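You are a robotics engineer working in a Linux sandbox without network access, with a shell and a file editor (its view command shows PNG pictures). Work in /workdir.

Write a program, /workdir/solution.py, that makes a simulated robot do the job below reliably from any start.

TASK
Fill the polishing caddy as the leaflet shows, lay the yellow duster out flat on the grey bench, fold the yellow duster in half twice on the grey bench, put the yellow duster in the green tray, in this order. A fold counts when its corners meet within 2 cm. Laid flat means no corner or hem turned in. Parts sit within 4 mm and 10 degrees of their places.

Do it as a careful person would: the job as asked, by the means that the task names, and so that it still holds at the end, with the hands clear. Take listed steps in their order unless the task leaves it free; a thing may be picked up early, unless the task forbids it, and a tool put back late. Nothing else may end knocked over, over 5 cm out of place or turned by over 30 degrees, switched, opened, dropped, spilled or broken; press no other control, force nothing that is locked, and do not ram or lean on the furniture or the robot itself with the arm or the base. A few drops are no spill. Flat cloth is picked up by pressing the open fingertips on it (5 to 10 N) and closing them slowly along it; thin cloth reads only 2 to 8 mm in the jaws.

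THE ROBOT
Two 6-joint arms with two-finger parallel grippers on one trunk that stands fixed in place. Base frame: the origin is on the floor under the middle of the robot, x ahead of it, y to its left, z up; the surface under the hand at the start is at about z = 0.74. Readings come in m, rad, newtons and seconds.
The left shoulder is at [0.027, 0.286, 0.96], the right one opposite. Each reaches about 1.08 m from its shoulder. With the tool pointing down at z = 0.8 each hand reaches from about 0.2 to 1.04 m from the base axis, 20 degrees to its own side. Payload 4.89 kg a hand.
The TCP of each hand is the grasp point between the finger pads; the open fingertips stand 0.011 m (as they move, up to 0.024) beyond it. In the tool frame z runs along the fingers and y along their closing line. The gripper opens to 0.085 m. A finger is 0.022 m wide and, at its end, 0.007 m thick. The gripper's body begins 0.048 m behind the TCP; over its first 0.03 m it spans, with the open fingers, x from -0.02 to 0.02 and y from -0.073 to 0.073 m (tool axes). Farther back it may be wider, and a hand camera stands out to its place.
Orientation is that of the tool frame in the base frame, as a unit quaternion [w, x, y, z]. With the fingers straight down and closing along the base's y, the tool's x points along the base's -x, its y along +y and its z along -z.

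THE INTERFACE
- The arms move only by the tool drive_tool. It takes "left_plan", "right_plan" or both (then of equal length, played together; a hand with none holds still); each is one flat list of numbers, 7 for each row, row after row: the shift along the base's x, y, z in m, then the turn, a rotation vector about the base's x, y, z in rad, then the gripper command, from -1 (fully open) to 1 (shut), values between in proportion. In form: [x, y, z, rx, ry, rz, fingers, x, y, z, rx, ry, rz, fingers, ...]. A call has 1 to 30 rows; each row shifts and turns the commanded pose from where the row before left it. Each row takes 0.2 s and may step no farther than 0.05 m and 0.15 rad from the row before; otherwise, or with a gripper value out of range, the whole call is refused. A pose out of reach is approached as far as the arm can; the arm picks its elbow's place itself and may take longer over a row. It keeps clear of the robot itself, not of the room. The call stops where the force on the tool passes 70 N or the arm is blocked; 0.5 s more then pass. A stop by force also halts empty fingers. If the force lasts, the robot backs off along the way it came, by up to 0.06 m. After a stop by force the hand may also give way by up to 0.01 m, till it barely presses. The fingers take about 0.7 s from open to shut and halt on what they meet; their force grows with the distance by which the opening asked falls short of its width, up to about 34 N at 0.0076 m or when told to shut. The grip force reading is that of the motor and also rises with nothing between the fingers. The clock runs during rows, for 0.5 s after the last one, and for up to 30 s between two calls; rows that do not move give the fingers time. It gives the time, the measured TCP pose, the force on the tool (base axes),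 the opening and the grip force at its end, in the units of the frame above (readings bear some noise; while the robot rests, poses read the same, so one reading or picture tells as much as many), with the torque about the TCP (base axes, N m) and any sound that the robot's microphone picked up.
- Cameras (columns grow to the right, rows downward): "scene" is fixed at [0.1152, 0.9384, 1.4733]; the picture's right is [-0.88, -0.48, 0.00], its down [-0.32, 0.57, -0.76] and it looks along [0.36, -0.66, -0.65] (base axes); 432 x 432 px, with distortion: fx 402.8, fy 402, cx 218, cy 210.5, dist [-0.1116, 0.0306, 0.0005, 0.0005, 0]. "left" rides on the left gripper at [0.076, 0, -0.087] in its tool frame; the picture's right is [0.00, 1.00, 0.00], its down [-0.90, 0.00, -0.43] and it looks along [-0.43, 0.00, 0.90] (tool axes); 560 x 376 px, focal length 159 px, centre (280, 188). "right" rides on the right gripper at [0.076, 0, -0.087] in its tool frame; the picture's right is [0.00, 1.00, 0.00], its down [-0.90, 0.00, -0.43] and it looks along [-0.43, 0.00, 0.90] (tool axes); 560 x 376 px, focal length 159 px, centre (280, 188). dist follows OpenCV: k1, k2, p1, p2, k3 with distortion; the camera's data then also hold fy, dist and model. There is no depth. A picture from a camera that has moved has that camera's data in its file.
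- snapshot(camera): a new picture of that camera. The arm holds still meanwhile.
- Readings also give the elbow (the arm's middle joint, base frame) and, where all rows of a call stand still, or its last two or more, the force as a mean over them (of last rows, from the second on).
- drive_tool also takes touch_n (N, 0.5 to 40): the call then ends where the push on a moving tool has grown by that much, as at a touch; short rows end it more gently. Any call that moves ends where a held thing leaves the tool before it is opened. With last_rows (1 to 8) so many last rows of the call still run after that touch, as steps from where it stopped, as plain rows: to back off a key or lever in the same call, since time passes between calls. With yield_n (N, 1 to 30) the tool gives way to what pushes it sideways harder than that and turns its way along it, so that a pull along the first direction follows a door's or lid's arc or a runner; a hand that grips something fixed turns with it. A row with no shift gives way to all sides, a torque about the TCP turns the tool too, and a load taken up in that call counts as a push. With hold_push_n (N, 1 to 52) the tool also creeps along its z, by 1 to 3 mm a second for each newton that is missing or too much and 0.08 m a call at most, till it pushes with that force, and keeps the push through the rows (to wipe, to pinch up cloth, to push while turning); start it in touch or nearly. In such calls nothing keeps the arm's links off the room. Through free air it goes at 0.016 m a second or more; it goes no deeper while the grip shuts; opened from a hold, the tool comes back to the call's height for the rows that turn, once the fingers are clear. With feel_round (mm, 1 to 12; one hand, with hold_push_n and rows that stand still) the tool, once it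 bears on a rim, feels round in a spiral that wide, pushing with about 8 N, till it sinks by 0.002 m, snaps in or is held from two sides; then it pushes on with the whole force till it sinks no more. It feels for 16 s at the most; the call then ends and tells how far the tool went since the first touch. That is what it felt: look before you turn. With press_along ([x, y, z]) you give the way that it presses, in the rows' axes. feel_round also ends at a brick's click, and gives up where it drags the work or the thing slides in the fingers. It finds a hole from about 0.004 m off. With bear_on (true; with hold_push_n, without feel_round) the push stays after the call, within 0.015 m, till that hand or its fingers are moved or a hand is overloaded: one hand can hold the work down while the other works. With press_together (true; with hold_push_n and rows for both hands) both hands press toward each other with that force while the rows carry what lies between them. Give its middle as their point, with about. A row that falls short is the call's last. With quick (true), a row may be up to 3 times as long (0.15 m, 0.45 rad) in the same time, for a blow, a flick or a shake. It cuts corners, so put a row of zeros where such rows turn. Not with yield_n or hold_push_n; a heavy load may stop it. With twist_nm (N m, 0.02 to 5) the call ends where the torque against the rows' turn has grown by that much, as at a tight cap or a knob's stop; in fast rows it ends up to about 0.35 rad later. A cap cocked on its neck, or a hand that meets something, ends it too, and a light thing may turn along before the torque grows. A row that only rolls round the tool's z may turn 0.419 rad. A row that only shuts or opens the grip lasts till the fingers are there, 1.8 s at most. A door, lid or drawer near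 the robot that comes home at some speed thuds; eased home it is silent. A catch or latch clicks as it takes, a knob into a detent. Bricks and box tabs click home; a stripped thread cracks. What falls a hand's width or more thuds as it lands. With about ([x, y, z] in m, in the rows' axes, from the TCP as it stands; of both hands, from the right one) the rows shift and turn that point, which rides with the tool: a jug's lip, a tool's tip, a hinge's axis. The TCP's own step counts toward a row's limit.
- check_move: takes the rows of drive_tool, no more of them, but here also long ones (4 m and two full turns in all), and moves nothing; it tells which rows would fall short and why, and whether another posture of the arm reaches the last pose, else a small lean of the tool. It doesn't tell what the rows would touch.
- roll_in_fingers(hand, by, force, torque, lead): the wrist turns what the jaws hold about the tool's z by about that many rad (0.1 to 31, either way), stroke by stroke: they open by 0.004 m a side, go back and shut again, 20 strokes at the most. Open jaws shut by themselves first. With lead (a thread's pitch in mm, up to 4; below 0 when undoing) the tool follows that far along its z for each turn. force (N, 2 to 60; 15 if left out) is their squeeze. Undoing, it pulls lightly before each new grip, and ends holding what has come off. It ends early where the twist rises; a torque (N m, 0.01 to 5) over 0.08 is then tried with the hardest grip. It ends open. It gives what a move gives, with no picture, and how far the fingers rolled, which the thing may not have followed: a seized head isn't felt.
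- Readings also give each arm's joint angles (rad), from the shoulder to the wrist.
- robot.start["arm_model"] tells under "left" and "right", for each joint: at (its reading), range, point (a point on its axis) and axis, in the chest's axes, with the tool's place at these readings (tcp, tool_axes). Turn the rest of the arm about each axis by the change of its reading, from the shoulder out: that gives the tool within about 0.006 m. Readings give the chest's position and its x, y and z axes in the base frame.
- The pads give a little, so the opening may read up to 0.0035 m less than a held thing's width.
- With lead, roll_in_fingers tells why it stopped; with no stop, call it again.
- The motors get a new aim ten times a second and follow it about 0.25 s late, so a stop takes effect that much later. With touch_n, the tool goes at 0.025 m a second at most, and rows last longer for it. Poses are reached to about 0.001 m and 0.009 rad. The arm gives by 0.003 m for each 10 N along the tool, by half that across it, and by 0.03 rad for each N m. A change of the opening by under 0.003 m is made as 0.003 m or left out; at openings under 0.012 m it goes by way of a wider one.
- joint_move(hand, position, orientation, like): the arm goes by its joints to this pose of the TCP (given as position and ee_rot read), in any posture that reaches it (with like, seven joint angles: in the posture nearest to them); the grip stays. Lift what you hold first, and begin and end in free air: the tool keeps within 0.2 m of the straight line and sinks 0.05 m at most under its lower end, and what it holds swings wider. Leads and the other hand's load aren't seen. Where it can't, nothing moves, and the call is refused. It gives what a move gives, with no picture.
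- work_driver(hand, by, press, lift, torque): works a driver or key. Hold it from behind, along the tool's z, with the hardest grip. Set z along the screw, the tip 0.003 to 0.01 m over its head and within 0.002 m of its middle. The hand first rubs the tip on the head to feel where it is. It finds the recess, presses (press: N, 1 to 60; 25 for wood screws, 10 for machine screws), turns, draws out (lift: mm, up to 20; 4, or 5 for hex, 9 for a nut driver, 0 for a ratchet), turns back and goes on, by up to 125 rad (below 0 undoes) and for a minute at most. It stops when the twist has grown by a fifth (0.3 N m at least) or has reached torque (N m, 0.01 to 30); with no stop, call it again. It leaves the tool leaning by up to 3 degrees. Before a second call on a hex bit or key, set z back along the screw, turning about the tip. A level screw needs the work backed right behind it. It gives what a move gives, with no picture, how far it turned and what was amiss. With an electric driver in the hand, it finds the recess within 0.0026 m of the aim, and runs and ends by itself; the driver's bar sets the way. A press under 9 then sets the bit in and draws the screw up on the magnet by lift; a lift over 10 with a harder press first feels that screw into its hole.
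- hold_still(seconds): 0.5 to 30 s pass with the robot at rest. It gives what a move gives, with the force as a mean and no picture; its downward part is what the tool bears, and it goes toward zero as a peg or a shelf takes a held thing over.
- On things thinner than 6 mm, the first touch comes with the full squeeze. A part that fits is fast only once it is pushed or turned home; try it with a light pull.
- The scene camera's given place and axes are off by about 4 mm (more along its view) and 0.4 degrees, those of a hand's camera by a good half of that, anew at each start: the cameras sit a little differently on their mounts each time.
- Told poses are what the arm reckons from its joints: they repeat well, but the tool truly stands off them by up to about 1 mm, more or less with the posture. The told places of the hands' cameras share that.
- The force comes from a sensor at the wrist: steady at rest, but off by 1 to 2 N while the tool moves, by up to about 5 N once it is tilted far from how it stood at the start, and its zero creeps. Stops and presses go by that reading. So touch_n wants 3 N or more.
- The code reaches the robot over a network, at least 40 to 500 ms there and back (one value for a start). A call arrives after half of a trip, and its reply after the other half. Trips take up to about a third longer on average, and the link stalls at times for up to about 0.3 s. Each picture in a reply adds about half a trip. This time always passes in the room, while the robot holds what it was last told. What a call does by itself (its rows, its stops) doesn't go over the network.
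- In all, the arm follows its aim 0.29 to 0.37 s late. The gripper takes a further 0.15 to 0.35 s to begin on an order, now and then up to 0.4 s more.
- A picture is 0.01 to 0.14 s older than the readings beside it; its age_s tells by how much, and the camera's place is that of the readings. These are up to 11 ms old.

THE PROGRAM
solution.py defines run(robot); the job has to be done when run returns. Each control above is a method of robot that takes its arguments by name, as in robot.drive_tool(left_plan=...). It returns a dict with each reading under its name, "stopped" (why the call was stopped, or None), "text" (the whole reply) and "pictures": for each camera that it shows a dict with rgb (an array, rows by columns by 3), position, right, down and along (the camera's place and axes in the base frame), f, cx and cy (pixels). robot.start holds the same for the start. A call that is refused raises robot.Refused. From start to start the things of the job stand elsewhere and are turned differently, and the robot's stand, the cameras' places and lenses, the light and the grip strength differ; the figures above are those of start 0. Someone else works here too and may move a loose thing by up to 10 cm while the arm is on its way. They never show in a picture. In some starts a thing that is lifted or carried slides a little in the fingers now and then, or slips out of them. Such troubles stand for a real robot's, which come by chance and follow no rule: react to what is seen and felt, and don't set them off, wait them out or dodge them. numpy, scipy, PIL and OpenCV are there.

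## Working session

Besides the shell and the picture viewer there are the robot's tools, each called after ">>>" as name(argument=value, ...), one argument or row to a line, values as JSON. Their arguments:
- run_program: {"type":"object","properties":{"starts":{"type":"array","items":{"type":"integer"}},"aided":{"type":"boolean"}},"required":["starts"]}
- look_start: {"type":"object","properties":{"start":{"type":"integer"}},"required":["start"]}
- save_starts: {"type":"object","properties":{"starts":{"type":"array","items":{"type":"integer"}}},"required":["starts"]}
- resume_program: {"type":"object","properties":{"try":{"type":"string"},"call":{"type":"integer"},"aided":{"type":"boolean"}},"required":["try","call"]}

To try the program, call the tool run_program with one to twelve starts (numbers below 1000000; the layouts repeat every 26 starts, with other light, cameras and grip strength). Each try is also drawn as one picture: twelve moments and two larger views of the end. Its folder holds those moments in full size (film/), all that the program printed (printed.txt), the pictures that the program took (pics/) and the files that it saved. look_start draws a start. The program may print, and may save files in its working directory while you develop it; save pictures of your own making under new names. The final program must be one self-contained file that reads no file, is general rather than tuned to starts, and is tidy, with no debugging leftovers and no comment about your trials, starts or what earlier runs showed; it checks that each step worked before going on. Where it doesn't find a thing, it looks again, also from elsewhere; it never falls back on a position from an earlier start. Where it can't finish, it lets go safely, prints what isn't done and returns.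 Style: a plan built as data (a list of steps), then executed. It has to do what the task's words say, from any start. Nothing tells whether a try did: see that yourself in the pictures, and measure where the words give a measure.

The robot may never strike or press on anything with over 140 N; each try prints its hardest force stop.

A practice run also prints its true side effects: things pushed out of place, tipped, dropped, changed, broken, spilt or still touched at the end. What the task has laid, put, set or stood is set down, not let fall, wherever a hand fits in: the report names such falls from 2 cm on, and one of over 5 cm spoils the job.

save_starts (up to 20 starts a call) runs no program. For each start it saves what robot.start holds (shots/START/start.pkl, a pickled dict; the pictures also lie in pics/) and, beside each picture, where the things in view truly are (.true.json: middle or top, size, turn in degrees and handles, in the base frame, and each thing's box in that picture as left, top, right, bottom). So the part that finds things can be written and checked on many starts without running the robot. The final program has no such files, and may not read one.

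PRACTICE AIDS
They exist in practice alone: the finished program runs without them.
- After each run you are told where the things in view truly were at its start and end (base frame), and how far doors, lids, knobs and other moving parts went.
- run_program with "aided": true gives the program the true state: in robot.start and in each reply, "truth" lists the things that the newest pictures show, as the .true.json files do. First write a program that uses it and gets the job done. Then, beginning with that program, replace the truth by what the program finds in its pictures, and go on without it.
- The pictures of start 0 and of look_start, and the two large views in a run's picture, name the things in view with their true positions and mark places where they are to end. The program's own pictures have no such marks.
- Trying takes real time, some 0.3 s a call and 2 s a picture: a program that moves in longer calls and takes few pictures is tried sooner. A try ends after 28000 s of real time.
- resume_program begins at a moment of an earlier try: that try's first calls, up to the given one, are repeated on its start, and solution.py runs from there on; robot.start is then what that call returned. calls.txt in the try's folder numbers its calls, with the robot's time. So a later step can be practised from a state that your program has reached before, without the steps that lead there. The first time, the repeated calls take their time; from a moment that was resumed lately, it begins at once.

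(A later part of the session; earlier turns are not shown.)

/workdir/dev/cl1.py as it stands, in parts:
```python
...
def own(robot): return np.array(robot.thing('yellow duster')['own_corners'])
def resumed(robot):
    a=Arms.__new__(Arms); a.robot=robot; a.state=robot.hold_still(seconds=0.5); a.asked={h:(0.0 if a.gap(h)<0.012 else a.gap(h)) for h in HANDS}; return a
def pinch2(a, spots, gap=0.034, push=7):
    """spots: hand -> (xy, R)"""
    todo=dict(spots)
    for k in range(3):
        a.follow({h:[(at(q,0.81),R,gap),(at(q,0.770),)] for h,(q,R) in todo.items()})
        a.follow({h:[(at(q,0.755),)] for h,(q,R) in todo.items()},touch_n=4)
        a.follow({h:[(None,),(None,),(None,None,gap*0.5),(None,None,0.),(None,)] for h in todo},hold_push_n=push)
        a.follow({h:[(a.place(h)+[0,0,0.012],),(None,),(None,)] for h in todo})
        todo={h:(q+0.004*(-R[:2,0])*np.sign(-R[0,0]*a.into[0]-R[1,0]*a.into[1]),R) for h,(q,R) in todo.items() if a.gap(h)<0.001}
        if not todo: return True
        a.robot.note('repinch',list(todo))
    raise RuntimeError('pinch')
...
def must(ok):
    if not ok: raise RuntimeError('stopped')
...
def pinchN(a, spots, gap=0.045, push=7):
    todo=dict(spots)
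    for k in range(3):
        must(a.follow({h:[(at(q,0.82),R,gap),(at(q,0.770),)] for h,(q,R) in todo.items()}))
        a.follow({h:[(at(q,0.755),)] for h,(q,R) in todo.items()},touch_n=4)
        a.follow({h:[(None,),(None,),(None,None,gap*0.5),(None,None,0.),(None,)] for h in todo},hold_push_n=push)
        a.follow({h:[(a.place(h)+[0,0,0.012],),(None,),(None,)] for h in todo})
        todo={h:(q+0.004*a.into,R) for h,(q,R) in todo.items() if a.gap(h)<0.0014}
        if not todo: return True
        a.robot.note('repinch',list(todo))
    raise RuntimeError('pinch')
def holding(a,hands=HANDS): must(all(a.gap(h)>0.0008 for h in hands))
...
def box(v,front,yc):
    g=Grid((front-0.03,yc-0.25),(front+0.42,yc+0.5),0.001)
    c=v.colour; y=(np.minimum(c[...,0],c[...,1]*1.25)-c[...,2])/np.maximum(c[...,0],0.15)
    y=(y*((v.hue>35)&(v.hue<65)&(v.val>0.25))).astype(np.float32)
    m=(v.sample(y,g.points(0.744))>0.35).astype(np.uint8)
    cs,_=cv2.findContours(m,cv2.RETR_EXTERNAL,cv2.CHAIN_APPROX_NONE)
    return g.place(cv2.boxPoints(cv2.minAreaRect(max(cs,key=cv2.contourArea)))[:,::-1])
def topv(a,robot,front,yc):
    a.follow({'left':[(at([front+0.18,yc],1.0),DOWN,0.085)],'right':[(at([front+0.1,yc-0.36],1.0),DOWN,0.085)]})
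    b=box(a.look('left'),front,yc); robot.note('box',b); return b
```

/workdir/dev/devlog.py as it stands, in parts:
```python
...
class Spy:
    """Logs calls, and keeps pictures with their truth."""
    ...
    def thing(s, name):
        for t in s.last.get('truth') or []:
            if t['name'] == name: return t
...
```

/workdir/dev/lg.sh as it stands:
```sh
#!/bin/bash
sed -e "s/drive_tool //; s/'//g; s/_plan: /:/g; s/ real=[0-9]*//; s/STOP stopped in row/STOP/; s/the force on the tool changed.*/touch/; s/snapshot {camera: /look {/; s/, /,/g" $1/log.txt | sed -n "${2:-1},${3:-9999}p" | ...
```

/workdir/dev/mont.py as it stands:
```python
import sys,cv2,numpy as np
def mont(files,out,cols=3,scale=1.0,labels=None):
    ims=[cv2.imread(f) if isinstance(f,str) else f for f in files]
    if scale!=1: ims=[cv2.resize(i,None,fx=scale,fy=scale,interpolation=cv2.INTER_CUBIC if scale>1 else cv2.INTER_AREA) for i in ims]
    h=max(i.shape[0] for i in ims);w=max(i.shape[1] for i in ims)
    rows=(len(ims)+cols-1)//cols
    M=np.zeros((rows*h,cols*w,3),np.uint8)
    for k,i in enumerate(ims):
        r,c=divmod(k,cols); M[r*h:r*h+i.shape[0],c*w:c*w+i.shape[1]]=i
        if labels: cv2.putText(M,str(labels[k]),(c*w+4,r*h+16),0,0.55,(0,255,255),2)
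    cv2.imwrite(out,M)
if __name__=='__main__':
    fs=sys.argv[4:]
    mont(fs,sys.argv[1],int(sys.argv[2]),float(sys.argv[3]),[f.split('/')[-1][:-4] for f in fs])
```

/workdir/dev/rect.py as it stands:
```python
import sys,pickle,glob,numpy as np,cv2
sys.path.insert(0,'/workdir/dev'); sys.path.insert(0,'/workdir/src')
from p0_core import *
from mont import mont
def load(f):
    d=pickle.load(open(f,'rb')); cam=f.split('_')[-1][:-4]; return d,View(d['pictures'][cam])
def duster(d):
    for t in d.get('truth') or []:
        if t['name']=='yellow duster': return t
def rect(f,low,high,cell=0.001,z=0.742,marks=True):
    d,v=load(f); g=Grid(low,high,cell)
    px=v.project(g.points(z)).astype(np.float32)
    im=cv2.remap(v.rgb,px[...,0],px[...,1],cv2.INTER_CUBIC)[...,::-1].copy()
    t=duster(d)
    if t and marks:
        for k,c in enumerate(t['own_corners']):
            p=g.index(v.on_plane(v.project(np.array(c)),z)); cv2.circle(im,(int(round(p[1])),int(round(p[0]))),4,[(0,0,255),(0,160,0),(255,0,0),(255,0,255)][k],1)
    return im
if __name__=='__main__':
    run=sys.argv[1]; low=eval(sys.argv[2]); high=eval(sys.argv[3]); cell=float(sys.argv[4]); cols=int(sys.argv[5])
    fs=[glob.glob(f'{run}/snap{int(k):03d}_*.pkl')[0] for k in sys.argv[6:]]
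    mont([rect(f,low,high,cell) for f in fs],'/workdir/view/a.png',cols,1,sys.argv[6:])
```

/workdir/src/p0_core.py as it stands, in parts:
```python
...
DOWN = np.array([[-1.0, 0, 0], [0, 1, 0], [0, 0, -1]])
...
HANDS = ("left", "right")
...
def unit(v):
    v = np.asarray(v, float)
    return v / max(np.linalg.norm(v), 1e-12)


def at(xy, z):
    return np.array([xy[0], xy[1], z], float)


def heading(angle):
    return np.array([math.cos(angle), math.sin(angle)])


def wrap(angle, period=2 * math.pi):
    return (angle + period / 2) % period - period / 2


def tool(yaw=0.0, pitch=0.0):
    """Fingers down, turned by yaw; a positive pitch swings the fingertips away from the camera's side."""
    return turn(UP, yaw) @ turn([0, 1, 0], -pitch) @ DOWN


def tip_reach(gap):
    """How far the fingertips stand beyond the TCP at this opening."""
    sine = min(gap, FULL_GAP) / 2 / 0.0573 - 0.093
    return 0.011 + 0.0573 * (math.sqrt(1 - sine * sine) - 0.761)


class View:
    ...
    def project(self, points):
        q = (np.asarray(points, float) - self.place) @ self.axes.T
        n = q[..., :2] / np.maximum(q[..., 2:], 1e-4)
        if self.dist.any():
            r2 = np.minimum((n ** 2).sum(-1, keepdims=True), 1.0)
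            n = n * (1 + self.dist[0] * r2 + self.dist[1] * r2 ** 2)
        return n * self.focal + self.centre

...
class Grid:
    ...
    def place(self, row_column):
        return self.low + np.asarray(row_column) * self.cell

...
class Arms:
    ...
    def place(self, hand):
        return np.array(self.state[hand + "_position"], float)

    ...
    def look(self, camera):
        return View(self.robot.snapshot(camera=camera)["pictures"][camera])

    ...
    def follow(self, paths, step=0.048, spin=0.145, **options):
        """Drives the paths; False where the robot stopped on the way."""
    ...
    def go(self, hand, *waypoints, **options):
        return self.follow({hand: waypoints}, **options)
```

```bash
cd /workdir; cat > dev/exp12.py <<'E'
def fold2(a,robot,front,yc):
    b=box(a.look('left'),front,yc); b=b[np.argsort(-b[:,0])]
    f,n=b[:2].mean(0),b[2:].mean(0); h=unit(f-n); y=math.atan2(h[1],h[0])
    sp={'left':(f-h*0.016,tool(y,-0.1)),'right':(n+h*0.016,tool(y,0.3))}
    a.follow({k:[(at(q+(h if k=='left' else -h)*0.05,0.9),R,0.075)] for k,(q,R) in sp.items()})
    a.into=np.zeros(2); pinchN(a,sp,0.075)
    s=np.linalg.norm(a.place('left')-a.place('right')); xm=front+0.12; X={'left':xm+s/2-0.001,'right':xm-s/2+0.001}; R={'left':tool(0,-0.1),'right':tool(0,0.3)}
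    must(a.follow({k:[(at([X[k],a.place(k)[1]],0.85),R[k]),(at([X[k],yc-0.05],0.91),),(at([X[k],yc-0.14],0.91),),(None,)] for k in HANDS},step=0.03))
    holding(a); a.look('scene')
    must(a.follow({k:[(at([X[k],yc-0.05],0.86),),(at([X[k],yc+0.04],0.787),),(at([X[k],yc+0.08],0.778),)] for k in HANDS},step=0.03))
    a.look('right')
    a.follow({h:[(None,None,0.04),(None,),(a.place(h)+[0,0.03,0.015],),(a.place(h)+[0,0.04,0.07],)] for h in HANDS})
    a.follow({'right':[(at([front+0.0,yc-0.3],0.98),)]})
    return topv(a,robot,front,yc)
def tray_frame(robot):
    t=robot.thing('green tray'); return np.array(t['centre'][:2]), wrap(math.radians(t['yaw']),math.pi/2)
def carry1(a,robot,b,front,yc):
    c,ty=tray_frame(robot); h='left'
    b=b[np.argsort(-b[:,1])]; m=b[:2].mean(0); d=unit(m-b[2:].mean(0)); y=math.atan2(d[1],d[0])-math.pi/2
    gap=0.075
    pinchN(a,{h:(m-d*(gap/2+0.008),tool(y))},gap)
    D=heading(ty+math.pi/2); p=a.place(h)
    must(a.go(h,(p+at(d*0.0,0.05),),(p+at(d*0.02,0.11),),(at(c-D*0.13,0.89),tool(ty)),(None,),step=0.03))
    a.look('scene')
    must(a.go(h,(at(c-D*0.10,0.86),),(at(c-D*0.02,0.80),),(at(c+D*0.02,0.782),),step=0.02))
    a.look('scene')
    a.go(h,(at(c+D*0.02,0.755),),touch_n=3)
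    a.go(h,(None,),(None,),(at(c+D*0.03,a.place(h)[2]),),(at(c+D*0.04,a.place(h)[2]),None,0.025),(at(c+D*0.05,a.place(h)[2]),None,0.05),(None,None,0.07),(None,),hold_push_n=5)
    a.go(h,(a.place(h)+[0,0,0.06],),(at(c+[0.03,0],0.95),DOWN,0.085))
    a.look(h)
def run(robot):
    robot=Spy(robot); a=resumed(robot)
    front=0.45; yc=0.205
    b=fold2(a,robot,front,yc)
    a.look('left')
    carry1(a,robot,b,front,yc)
E
sed -i 's/(at(q,0.82),R,gap),(at(q,0.770),)\] for h,(q,R) in todo.items()}))/(at(q,0.82),R,gap),(at(q,0.752+tip_reach(gap)),)] for h,(q,R) in todo.items()}))/; s/a.follow({h:\[(at(q,0.755),)\] for h,(q,R) in todo.items()},touch_n=4)/a.follow({h:[(at(q,0.745),)] for h,(q,R) in todo.items()},touch_n=4)/' dev/cl1.py
cat src/p0_core.py dev/devlog.py dev/cl1.py dev/exp12.py > solution.py
```

```text
(no output)
```

>>> resume_program(
  try="017_start1",
  call=91,
  aided=true,
)

```text
start 1: the program ran to its end; ended at 247 s after 28 calls; force stops 0; side effects: none; picture: runs/019_start1/film.png
truly, at the start (base frame, m): green wax tin middle [0.544, -0.029, 0.767], turned 176.0 degrees; steel wool roll middle [0.498, -0.155, 0.773], turned 41.0 degrees; red touch-up pot middle [0.495, -0.223, 0.769], turned 45.0 degrees; cream touch-up pot middle [0.56, -0.245, 0.769], turned 127.0 degrees; blue polish bottle middle [0.61, -0.05, 0.797], turned -90.0 degrees; orange oil bottle middle [0.581, -0.167, 0.795], turned -157.0 degrees; round dusting brush middle [0.61, -0.21, 0.801], turned -90.0 degrees; yellow duster middle [0.641, 0.199, 0.758], its own corners [[0.705, 0.241, 0.741], [0.737, 0.153, 0.741], [0.605, 0.224, 0.758], [0.604, 0.304, 0.741]], 26% lying open; grey bench top [0.845, 0.2, 0.74], turned -90.0 degrees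; duster tray top [0.616, 0.511, 0.744], turned -101.0 degrees; polishing caddy middle [0.74, -0.13, 0.761], turned -90.0 degrees; caddy board middle [0.655, -0.13, 0.751], turned -90.0 degrees; green tray middle [0.616, 0.511, 0.751], turned -101.0 degrees; caddy leaflet middle [0.89, 0.311, 0.873], turned -93.0 degrees
truly, at the end (base frame, m): green wax tin middle [0.544, -0.029, 0.767], turned 176.0 degrees; steel wool roll middle [0.498, -0.155, 0.773], turned 41.0 degrees; red touch-up pot middle [0.495, -0.223, 0.769], turned 45.0 degrees; cream touch-up pot middle [0.56, -0.245, 0.769], turned 127.0 degrees; blue polish bottle middle [0.61, -0.05, 0.797], turned -90.0 degrees; orange oil bottle middle [0.581, -0.167, 0.795], turned -157.0 degrees; round dusting brush middle [0.61, -0.21, 0.801], turned -90.0 degrees; yellow duster middle [0.615, 0.513, 0.752], its own corners [[0.712, 0.481, 0.755], [0.675, 0.437, 0.745], [0.662, 0.406, 0.745], [0.688, 0.447, 0.745]], 28% lying open; grey bench top [0.845, 0.2, 0.74], turned -90.0 degrees; duster tray top [0.616, 0.511, 0.744], turned -101.0 degrees; green tray middle [0.616, 0.511, 0.751], turned -101.0 degrees; caddy board middle [0.655, -0.13, 0.751], turned -90.0 degrees; polishing caddy middle [0.74, -0.13, 0.761], turned -90.0 degrees; caddy leaflet middle [0.89, 0.311, 0.873], turned -93.0 degrees; teal painting t-shirt middle [0.851, 0.787, 0.771], its own corners (two of the hem, then the upper outer ends) [[0.817, 0.774, 0.747], [0.844, 0.771, 0.741], [0.908, 0.702, 0.741], [0.823, 0.889, 0.741]], the middle of its top edge [0.894, 0.805, 0.742], 21% lying open
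```

```bash
cd /workdir; dev/lg.sh runs/019_start1 1 99 180; python - <<'E'
import sys; sys.path.insert(0,'dev')
from rect import *
r='runs/019_start1/'
fs=sorted(glob.glob(r+'snap*'))
ims=[rect(fs[3],(0.44,0.1),(0.74,0.42),0.0008)]
for f in fs[5:7]:
    d,v=load(f); p=v.project(np.array(d['left_position'])-[0,0,0.03]).astype(int); ims.append(cv2.resize(v.rgb[p[1]-60:p[1]+60,p[0]-70:p[0]+70,::-1],None,fx=3,fy=3,interpolation=cv2.INTER_CUBIC))
ims.append(rect(fs[-1],(0.46,0.36),(0.76,0.68),0.0008))
mont(ims,'view/a.png',4)
E
```

```text
#1 t=197.6 hold_still {seconds: 0.5} 
#2 t= look {left}  snap001 open=0.51 top=0.751 own=[[0.637,0.363,0.742],[0.639,0.045,0.742],[0.635,0.044,0.741],[0.635,0.361,0.741]]
#3 t=200.8 {left:9,right:9} left:p=[0.6748,0.2065,0.9006] F=[0.2,0.1,0.5] gap=0.0753 gf=0.0 right:p=[0.4473,0.2059,0.8994] F=[0.0,-1.5,-1.7] gap=0.0753 gf=0.1
#4 t=202.5 {left:4,right:4} left:p=[0.6239,0.2065,0.7671] F=[0.4,0.3,0.3] gap=0.0753 gf=0.0 right:p=[0.4968,0.206,0.7677] F=[0.0,-0.2,-0.9] gap=0.0753 gf=0.1
#5 t=204.1 {left:1,right:1,touch_n: 4} left:p=[0.6242,0.2066,0.758] F=[-0.2,0.1,2.5] gap=0.0757 gf=0.3 right:p=[0.4966,0.2061,0.7584] F=[-0.3,-0.7,0.3] gap=0.0757 gf=0.5 STOP 1 (le
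#6 t=209.1 {left:5,right:5,hold_push_n: 7} left:p=[0.6247,0.2069,0.7672] F=[-2.3,1.6,7.3] gap=0.0035 gf=29.5 right:p=[0.4962,0.2068,0.7677] F=[3.5,0.2,7.3] gap=0.0066 gf=25.5
#7 t=210.6 {left:3,right:3} left:p=[0.6243,0.2069,0.7761] F=[-0.3,0.0,-0.4] gap=0.0035 gf=29.9 right:p=[0.4947,0.2058,0.7744] F=[-0.1,-0.8,-1.8] gap=0.0043 gf=17.5
#8 t=213.5 {left:10,right:10} left:p=[0.6345,0.0647,0.91] F=[-0.1,0.3,0.1] gap=0.0035 gf=30.0 right:p=[0.5063,0.0656,0.9098] F=[0.0,0.0,-1.2] gap=0.0035 gf=29.9
#9 t= look {scene}  snap002 open=0.07 top=0.914 own=[[0.665,0.068,0.785],[0.648,0.045,0.761],[0.617,0.083,0.741],[0.643,0.081,0.759]]
#10 t=216.8 {left:10,right:10} left:p=[0.6339,0.2848,0.7788] F=[0.1,-0.5,1.0] gap=0.0035 gf=29.7 right:p=[0.5063,0.2841,0.7781] F=[0.1,-1.0,-0.7] gap=0.0039 gf=30.7
#11 t= look {right}  snap003 open=0.26 top=0.784 own=[[0.671,0.208,0.745],[0.648,0.158,0.741],[0.619,0.131,0.741],[0.643,0.168,0.741]]
#12 t=219.6 {left:5,right:5} left:p=[0.6336,0.3254,0.8484] F=[0.0,0.4,-0.1] gap=0.0398 gf=0.1 right:p=[0.5061,0.3245,0.8478] F=[-0.1,-0.9,-2.3] gap=0.0402 gf=0.1
#13 t=222.5 {right:10} right:p=[0.4503,-0.096,0.9796] F=[0.5,-0.8,-1.3] gap=0.0402 gf=0.1
#14 t=224.5 {left:5,right:5} left:p=[0.6295,0.2053,1.0002] F=[0.0,0.5,0.0] gap=0.0846 gf=0.1 right:p=[0.5493,-0.1549,1.0006] F=[-0.4,0.0,-0.9] gap=0.085 gf=0.0
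#15 t= look {left}  snap004 open=0.3 top=0.773 own=[[0.671,0.208,0.745],[0.648,0.158,0.741],[0.619,0.131,0.741],[0.643,0.168,0.741]]
   box [[0.665,0.1325],[0.4844,0.1437],[0.4963,0.3365],[0.6769,0.3253]]
#16 t= look {left}  snap005 open=0.3 top=0.773 own=[[0.671,0.208,0.745],[0.648,0.158,0.741],[0.619,0.131,0.741],[0.643,0.168,0.741]]
#17 t=227.5 {left:7} left:p=[0.5845,0.2857,0.767] F=[0.3,0.1,0.3] gap=0.0749 gf=0.0
#18 t=229.1 {left:1,touch_n: 4} left:p=[0.5848,0.2855,0.7577] F=[-0.2,0.7,1.8] gap=0.0753 gf=0.6 STOP 1 (left hand): touch
#19 t=232.7 {left:5,hold_push_n: 7} left:p=[0.5844,0.2856,0.7674] F=[-0.4,0.6,6.7] gap=0.0043 gf=30.4
#20 t=234.2 {left:3} left:p=[0.5838,0.2855,0.7771] F=[-0.2,-0.3,-0.2] gap=0.0039 gf=30.6
#21 t=236.9 {left:9} left:p=[0.5919,0.3835,0.8903] F=[0.3,0.0,-0.7] gap=0.0039 gf=29.5
#22 t= look {scene}  snap006 open=0.09 top=0.909 own=[[0.667,0.361,0.803],[0.663,0.341,0.786],[0.658,0.352,0.749],[0.671,0.367,0.789]]
#23 t=240.3 {left:11} left:p=[0.62,0.531,0.7818] F=[0.1,-0.1,-0.4] gap=0.0039 gf=29.4
#24 t= look {scene}  snap007 open=0.24 top=0.801 own=[[0.71,0.475,0.755],[0.673,0.429,0.746],[0.661,0.399,0.745],[0.686,0.44,0.745]]
#25 t=242.2 {left:1,touch_n: 3} left:p=[0.62,0.5309,0.7716] F=[0.4,0.2,2.0] gap=0.0039 gf=29.8 STOP 1 (left hand): touch
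#26 t=244.9 {left:7,hold_push_n: 5} left:p=[0.6248,0.5597,0.7689] F=[0.0,-0.2,0.0] gap=0.0706 gf=0.1
#27 t=246.8 {left:5} left:p=[0.6464,0.5109,0.9499] F=[0.0,0.2,-0.7] gap=0.085 gf=0.1
#28 t= look {left}  snap008 open=0.28 top=0.786 own=[[0.712,0.481,0.755],[0.675,0.437,0.745],[0.662,0.406,0.745],[0.688,0.447,0.745]]
```

View /workdir/view/a.png

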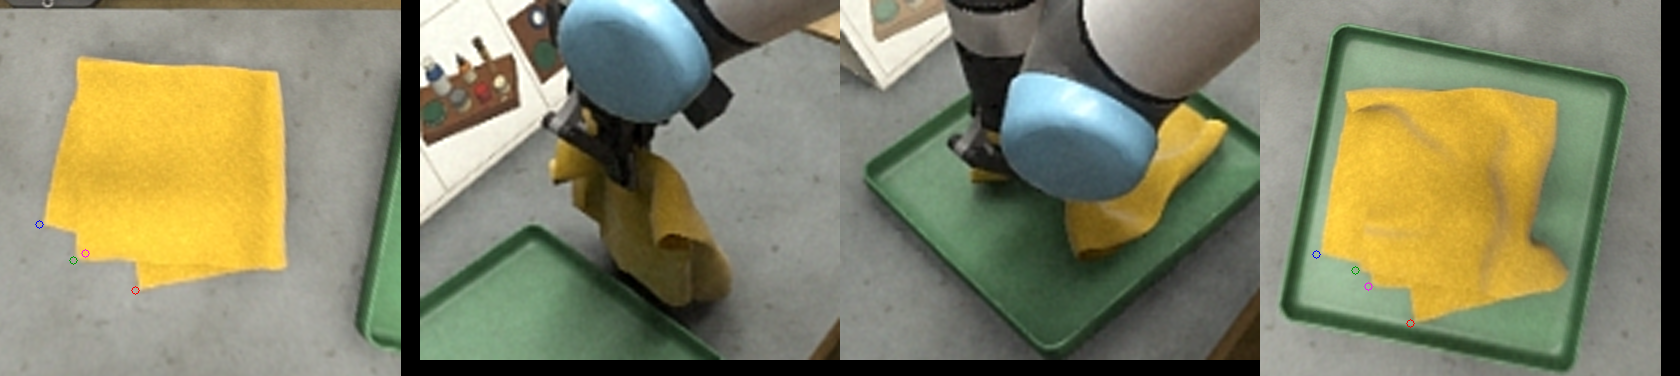

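```bash
cd /workdir; cat > dev/exp13.py <<'E'
import os
def pinchV(a,spots,gap,push,rows):
    must(a.follow({h:[(at(q,0.82),R,gap),(at(q,0.752+tip_reach(gap)),)] for h,(q,R) in spots.items()}))
    a.follow({h:[(at(q,0.745),)] for h,(q,R) in spots.items()},touch_n=4)
    a.follow({h:[(None,),(None,),(None,)] for h in spots},hold_push_n=push)
    tq=[a.state[h+'_torque'] for h in spots]
    a.follow({h:[(None,)]+[(None,None,gap*(1-(k+1)/rows)) for k in range(rows)]+[(None,)] for h in spots},hold_push_n=push)
    return tq
def run(robot):
    robot=Spy(robot); a=resumed(robot); k=int(os.path.basename(os.getcwd())[:3])%4
    b=box(a.look('left'),0.45,0.205); b=b[np.argsort(-b[:,0])]; o0=own(robot)
    f,n=b[:2].mean(0),b[2:].mean(0); h=unit(f-n); y=math.atan2(h[1],h[0])
    gap,push,rows,together=[(0.075,7,2,True),(0.075,7,2,False),(0.075,12,10,True),(0.062,10,8,False)][k]
    sp={'left':(f-h*0.02,tool(y,0)),'right':(n+h*0.016,tool(y,0.3))}
    a.follow({k:[(at(q+(h if k=='left' else -h)*0.05,0.9),R,gap)] for k,(q,R) in sp.items()})
    def rep(tag):
        a.look('left'); d=own(robot)-o0
        print(tag,'dy',(d[:,1]*1000).round().tolist(),'dx',(d[:,0]*1000).round().tolist(),[a.gap(k) for k in HANDS])
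    print(gap,push,rows,together)
    if together: print(pinchV(a,sp,gap,push,rows)); rep('both')
    else:
        print(pinchV(a,{'left':sp['left']},gap,push,rows)); rep('far')
        print(pinchV(a,{'right':sp['right']},gap,push,rows)); rep('near')
    a.follow({k:[(a.place(k)+[0,0,0.135],),(None,),(None,)] for k in HANDS},step=0.03); a.look('scene')
    print('hang',((a.place('left')[2]-0.024-own(robot)[:,2])*1000).round().tolist(),(own(robot)[:,0]*1000).round().tolist(),[a.gap(k) for k in HANDS])
E
cat src/p0_core.py dev/devlog.py dev/cl1.py dev/exp13.py > solution.py
```

```text
(no output)
```

>>> resume_program(
  try="017_start1",
  call=91,
  aided=true,
)

```text
start 1: the program ran to its end; ended at 212 s after 10 calls; force stops 0; side effects: none; picture: runs/020_start1/film.png
truly, at the start (base frame, m): green wax tin middle [0.544, -0.029, 0.767], turned 176.0 degrees; steel wool roll middle [0.498, -0.155, 0.773], turned 41.0 degrees; red touch-up pot middle [0.495, -0.223, 0.769], turned 45.0 degrees; cream touch-up pot middle [0.56, -0.245, 0.769], turned 127.0 degrees; blue polish bottle middle [0.61, -0.05, 0.797], turned -90.0 degrees; orange oil bottle middle [0.581, -0.167, 0.795], turned -157.0 degrees; round dusting brush middle [0.61, -0.21, 0.801], turned -90.0 degrees; yellow duster middle [0.641, 0.199, 0.758], its own corners [[0.705, 0.241, 0.741], [0.737, 0.153, 0.741], [0.605, 0.224, 0.758], [0.604, 0.304, 0.741]], 26% lying open; grey bench top [0.845, 0.2, 0.74], turned -90.0 degrees; duster tray top [0.616, 0.511, 0.744], turned -101.0 degrees; polishing caddy middle [0.74, -0.13, 0.761], turned -90.0 degrees; caddy board middle [0.655, -0.13, 0.751], turned -90.0 degrees; green tray middle [0.616, 0.511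, 0.751], turned -101.0 degrees; caddy leaflet middle [0.89, 0.311, 0.873], turned -93.0 degrees
truly, at the end (base frame, m): green wax tin middle [0.544, -0.029, 0.767], turned 176.0 degrees; steel wool roll middle [0.498, -0.155, 0.773], turned 41.0 degrees; red touch-up pot middle [0.495, -0.223, 0.769], turned 45.0 degrees; cream touch-up pot middle [0.56, -0.245, 0.769], turned 127.0 degrees; blue polish bottle middle [0.61, -0.05, 0.797], turned -90.0 degrees; orange oil bottle middle [0.581, -0.167, 0.795], turned -157.0 degrees; round dusting brush middle [0.61, -0.21, 0.801], turned -90.0 degrees; yellow duster middle [0.564, 0.202, 0.742], its own corners [[0.637, 0.363, 0.742], [0.639, 0.045, 0.742], [0.635, 0.044, 0.741], [0.635, 0.361, 0.741]], 51% lying open; duster tray top [0.616, 0.511, 0.744], turned -101.0 degrees; caddy leaflet middle [0.89, 0.311, 0.873], turned -93.0 degrees; green tray middle [0.616, 0.511, 0.751], turned -101.0 degrees; caddy board middle [0.655, -0.13, 0.751], turned -90.0 degrees; polishing caddy middle [0.74, -0.13, 0.761], turned -90.0 degrees
0.075 7 2 True
[[-0.03, -0.02, -0.01], [0.05, -0.11, 0.03]]
both dy [0.0, 0.0, 0.0, 0.0] dx [0.0, 0.0, 0.0, 0.0] [0.0, 0.0]
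hang [176.0, 176.0, 176.0, 176.0] [637.0, 639.0, 635.0, 635.0] [0.0, 0.0]
```

>>> resume_program(
  try="017_start1",
  call=91,
  aided=true,
)

```text
start 1: the program ran to its end; ended at 222 s after 15 calls; force stops 0; side effects: duster is still touched; picture: runs/021_start1/film.png
truly, at the start (base frame, m): green wax tin middle [0.544, -0.029, 0.767], turned 176.0 degrees; steel wool roll middle [0.498, -0.155, 0.773], turned 41.0 degrees; red touch-up pot middle [0.495, -0.223, 0.769], turned 45.0 degrees; cream touch-up pot middle [0.56, -0.245, 0.769], turned 127.0 degrees; blue polish bottle middle [0.61, -0.05, 0.797], turned -90.0 degrees; orange oil bottle middle [0.581, -0.167, 0.795], turned -157.0 degrees; round dusting brush middle [0.61, -0.21, 0.801], turned -90.0 degrees; yellow duster middle [0.641, 0.199, 0.758], its own corners [[0.705, 0.241, 0.741], [0.737, 0.153, 0.741], [0.605, 0.224, 0.758], [0.604, 0.304, 0.741]], 26% lying open; grey bench top [0.845, 0.2, 0.74], turned -90.0 degrees; duster tray top [0.616, 0.511, 0.744], turned -101.0 degrees; polishing caddy middle [0.74, -0.13, 0.761], turned -90.0 degrees; caddy board middle [0.655, -0.13, 0.751], turned -90.0 degrees; green tray middle [0.616, 0.511, 0.751], turned -101.0 degrees; caddy leaflet middle [0.89, 0.311, 0.873], turned -93.0 degrees
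truly, at the end (base frame, m): green wax tin middle [0.544, -0.029, 0.767], turned 176.0 degrees; steel wool roll middle [0.498, -0.155, 0.773], turned 41.0 degrees; red touch-up pot middle [0.495, -0.223, 0.769], turned 45.0 degrees; cream touch-up pot middle [0.56, -0.245, 0.769], turned 127.0 degrees; blue polish bottle middle [0.61, -0.05, 0.797], turned -90.0 degrees; orange oil bottle middle [0.581, -0.167, 0.795], turned -157.0 degrees; round dusting brush middle [0.61, -0.21, 0.801], turned -90.0 degrees; yellow duster middle [0.529, 0.202, 0.8], its own corners [[0.494, 0.236, 0.742], [0.58, 0.115, 0.741], [0.576, 0.111, 0.741], [0.497, 0.239, 0.741]], 18% lying open; duster tray top [0.616, 0.511, 0.744], turned -101.0 degrees; caddy leaflet middle [0.89, 0.311, 0.873], turned -93.0 degrees; green tray middle [0.616, 0.511, 0.751], turned -101.0 degrees; caddy board middle [0.655, -0.13, 0.751], turned -90.0 degrees; polishing caddy middle [0.74, -0.13, 0.761], turned -90.0 degrees
0.075 7 2 False
[[-0.06, 0.01, 0.0]]
far dy [0.0, 0.0, 0.0, 0.0] dx [0.0, 0.0, 0.0, 0.0] [0.0753, 0.0753]
[[0.01, -0.09, 0.04]]
near dy [-9.0, 1.0, 2.0, -8.0] dx [-30.0, -38.0, -36.0, -28.0] [0.0753, 0.0047]
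hang [186.0, 186.0, 187.0, 187.0] [494.0, 580.0, 577.0, 497.0] [0.0, 0.0043]
```

>>> resume_program(
  try="017_start1",
  call=91,
  aided=true,
)

```text
start 1: the program ran to its end; ended at 218 s after 10 calls; force stops 0; side effects: duster is still touched; picture: runs/022_start1/film.png
truly, at the start (base frame, m): green wax tin middle [0.544, -0.029, 0.767], turned 176.0 degrees; steel wool roll middle [0.498, -0.155, 0.773], turned 41.0 degrees; red touch-up pot middle [0.495, -0.223, 0.769], turned 45.0 degrees; cream touch-up pot middle [0.56, -0.245, 0.769], turned 127.0 degrees; blue polish bottle middle [0.61, -0.05, 0.797], turned -90.0 degrees; orange oil bottle middle [0.581, -0.167, 0.795], turned -157.0 degrees; round dusting brush middle [0.61, -0.21, 0.801], turned -90.0 degrees; yellow duster middle [0.641, 0.199, 0.758], its own corners [[0.705, 0.241, 0.741], [0.737, 0.153, 0.741], [0.605, 0.224, 0.758], [0.604, 0.304, 0.741]], 26% lying open; grey bench top [0.845, 0.2, 0.74], turned -90.0 degrees; duster tray top [0.616, 0.511, 0.744], turned -101.0 degrees; polishing caddy middle [0.74, -0.13, 0.761], turned -90.0 degrees; caddy board middle [0.655, -0.13, 0.751], turned -90.0 degrees; green tray middle [0.616, 0.511, 0.751], turned -101.0 degrees; caddy leaflet middle [0.89, 0.311, 0.873], turned -93.0 degrees
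truly, at the end (base frame, m): green wax tin middle [0.544, -0.029, 0.767], turned 176.0 degrees; steel wool roll middle [0.498, -0.155, 0.773], turned 41.0 degrees; red touch-up pot middle [0.495, -0.223, 0.769], turned 45.0 degrees; cream touch-up pot middle [0.56, -0.245, 0.769], turned 127.0 degrees; blue polish bottle middle [0.61, -0.05, 0.797], turned -90.0 degrees; orange oil bottle middle [0.581, -0.167, 0.795], turned -157.0 degrees; round dusting brush middle [0.61, -0.21, 0.801], turned -90.0 degrees; yellow duster middle [0.552, 0.205, 0.809], its own corners [[0.623, 0.251, 0.741], [0.612, 0.153, 0.741], [0.604, 0.152, 0.741], [0.604, 0.243, 0.742]], 13% lying open; duster tray top [0.616, 0.511, 0.744], turned -101.0 degrees; caddy leaflet middle [0.89, 0.311, 0.873], turned -93.0 degrees; green tray middle [0.616, 0.511, 0.751], turned -101.0 degrees; caddy board middle [0.655, -0.13, 0.751], turned -90.0 degrees; polishing caddy middle [0.74, -0.13, 0.761], turned -90.0 degrees
0.075 12 10 True
[[-0.02, -0.02, -0.02], [0.07, -0.11, 0.04]]
both dy [-14.0, 16.0, 13.0, -9.0] dx [-14.0, -25.0, -28.0, -17.0] [0.0016, 0.0039]
hang [130.0, 130.0, 130.0, 129.0] [623.0, 612.0, 604.0, 604.0] [0.0016, 0.0039]
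```

>>> resume_program(
  try="017_start1",
  call=91,
  aided=true,
)

```text
start 1: the program ran to its end; ended at 229 s after 15 calls; force stops 0; side effects: duster is still touched; picture: runs/023_start1/film.png
truly, at the start (base frame, m): green wax tin middle [0.544, -0.029, 0.767], turned 176.0 degrees; steel wool roll middle [0.498, -0.155, 0.773], turned 41.0 degrees; red touch-up pot middle [0.495, -0.223, 0.769], turned 45.0 degrees; cream touch-up pot middle [0.56, -0.245, 0.769], turned 127.0 degrees; blue polish bottle middle [0.61, -0.05, 0.797], turned -90.0 degrees; orange oil bottle middle [0.581, -0.167, 0.795], turned -157.0 degrees; round dusting brush middle [0.61, -0.21, 0.801], turned -90.0 degrees; yellow duster middle [0.641, 0.199, 0.758], its own corners [[0.705, 0.241, 0.741], [0.737, 0.153, 0.741], [0.605, 0.224, 0.758], [0.604, 0.304, 0.741]], 26% lying open; grey bench top [0.845, 0.2, 0.74], turned -90.0 degrees; duster tray top [0.616, 0.511, 0.744], turned -101.0 degrees; polishing caddy middle [0.74, -0.13, 0.761], turned -90.0 degrees; caddy board middle [0.655, -0.13, 0.751], turned -90.0 degrees; green tray middle [0.616, 0.511, 0.751], turned -101.0 degrees; caddy leaflet middle [0.89, 0.311, 0.873], turned -93.0 degrees
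truly, at the end (base frame, m): green wax tin middle [0.544, -0.029, 0.767], turned 176.0 degrees; steel wool roll middle [0.498, -0.155, 0.773], turned 41.0 degrees; red touch-up pot middle [0.495, -0.223, 0.769], turned 45.0 degrees; cream touch-up pot middle [0.56, -0.245, 0.769], turned 127.0 degrees; blue polish bottle middle [0.61, -0.05, 0.797], turned -90.0 degrees; orange oil bottle middle [0.581, -0.167, 0.795], turned -157.0 degrees; round dusting brush middle [0.61, -0.21, 0.801], turned -90.0 degrees; yellow duster middle [0.531, 0.202, 0.793], its own corners [[0.587, 0.276, 0.742], [0.561, 0.12, 0.741], [0.557, 0.121, 0.741], [0.588, 0.275, 0.741]], 19% lying open; duster tray top [0.616, 0.511, 0.744], turned -101.0 degrees; caddy leaflet middle [0.89, 0.311, 0.873], turned -93.0 degrees; green tray middle [0.616, 0.511, 0.751], turned -101.0 degrees; caddy board middle [0.655, -0.13, 0.751], turned -90.0 degrees; polishing caddy middle [0.74, -0.13, 0.761], turned -90.0 degrees
0.062 10 8 False
[[0.0, -0.02, 0.0]]
far dy [0.0, 0.0, 0.0, 0.0] dx [0.0, 0.0, 0.0, 0.0] [0.0624, 0.0624]
[[-0.13, -0.02, 0.01]]
near dy [-3.0, 3.0, 3.0, -2.0] dx [-20.0, -21.0, -21.0, -17.0] [0.0624, 0.0082]
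hang [182.0, 183.0, 183.0, 183.0] [587.0, 561.0, 557.0, 588.0] [0.0, 0.0031]
```

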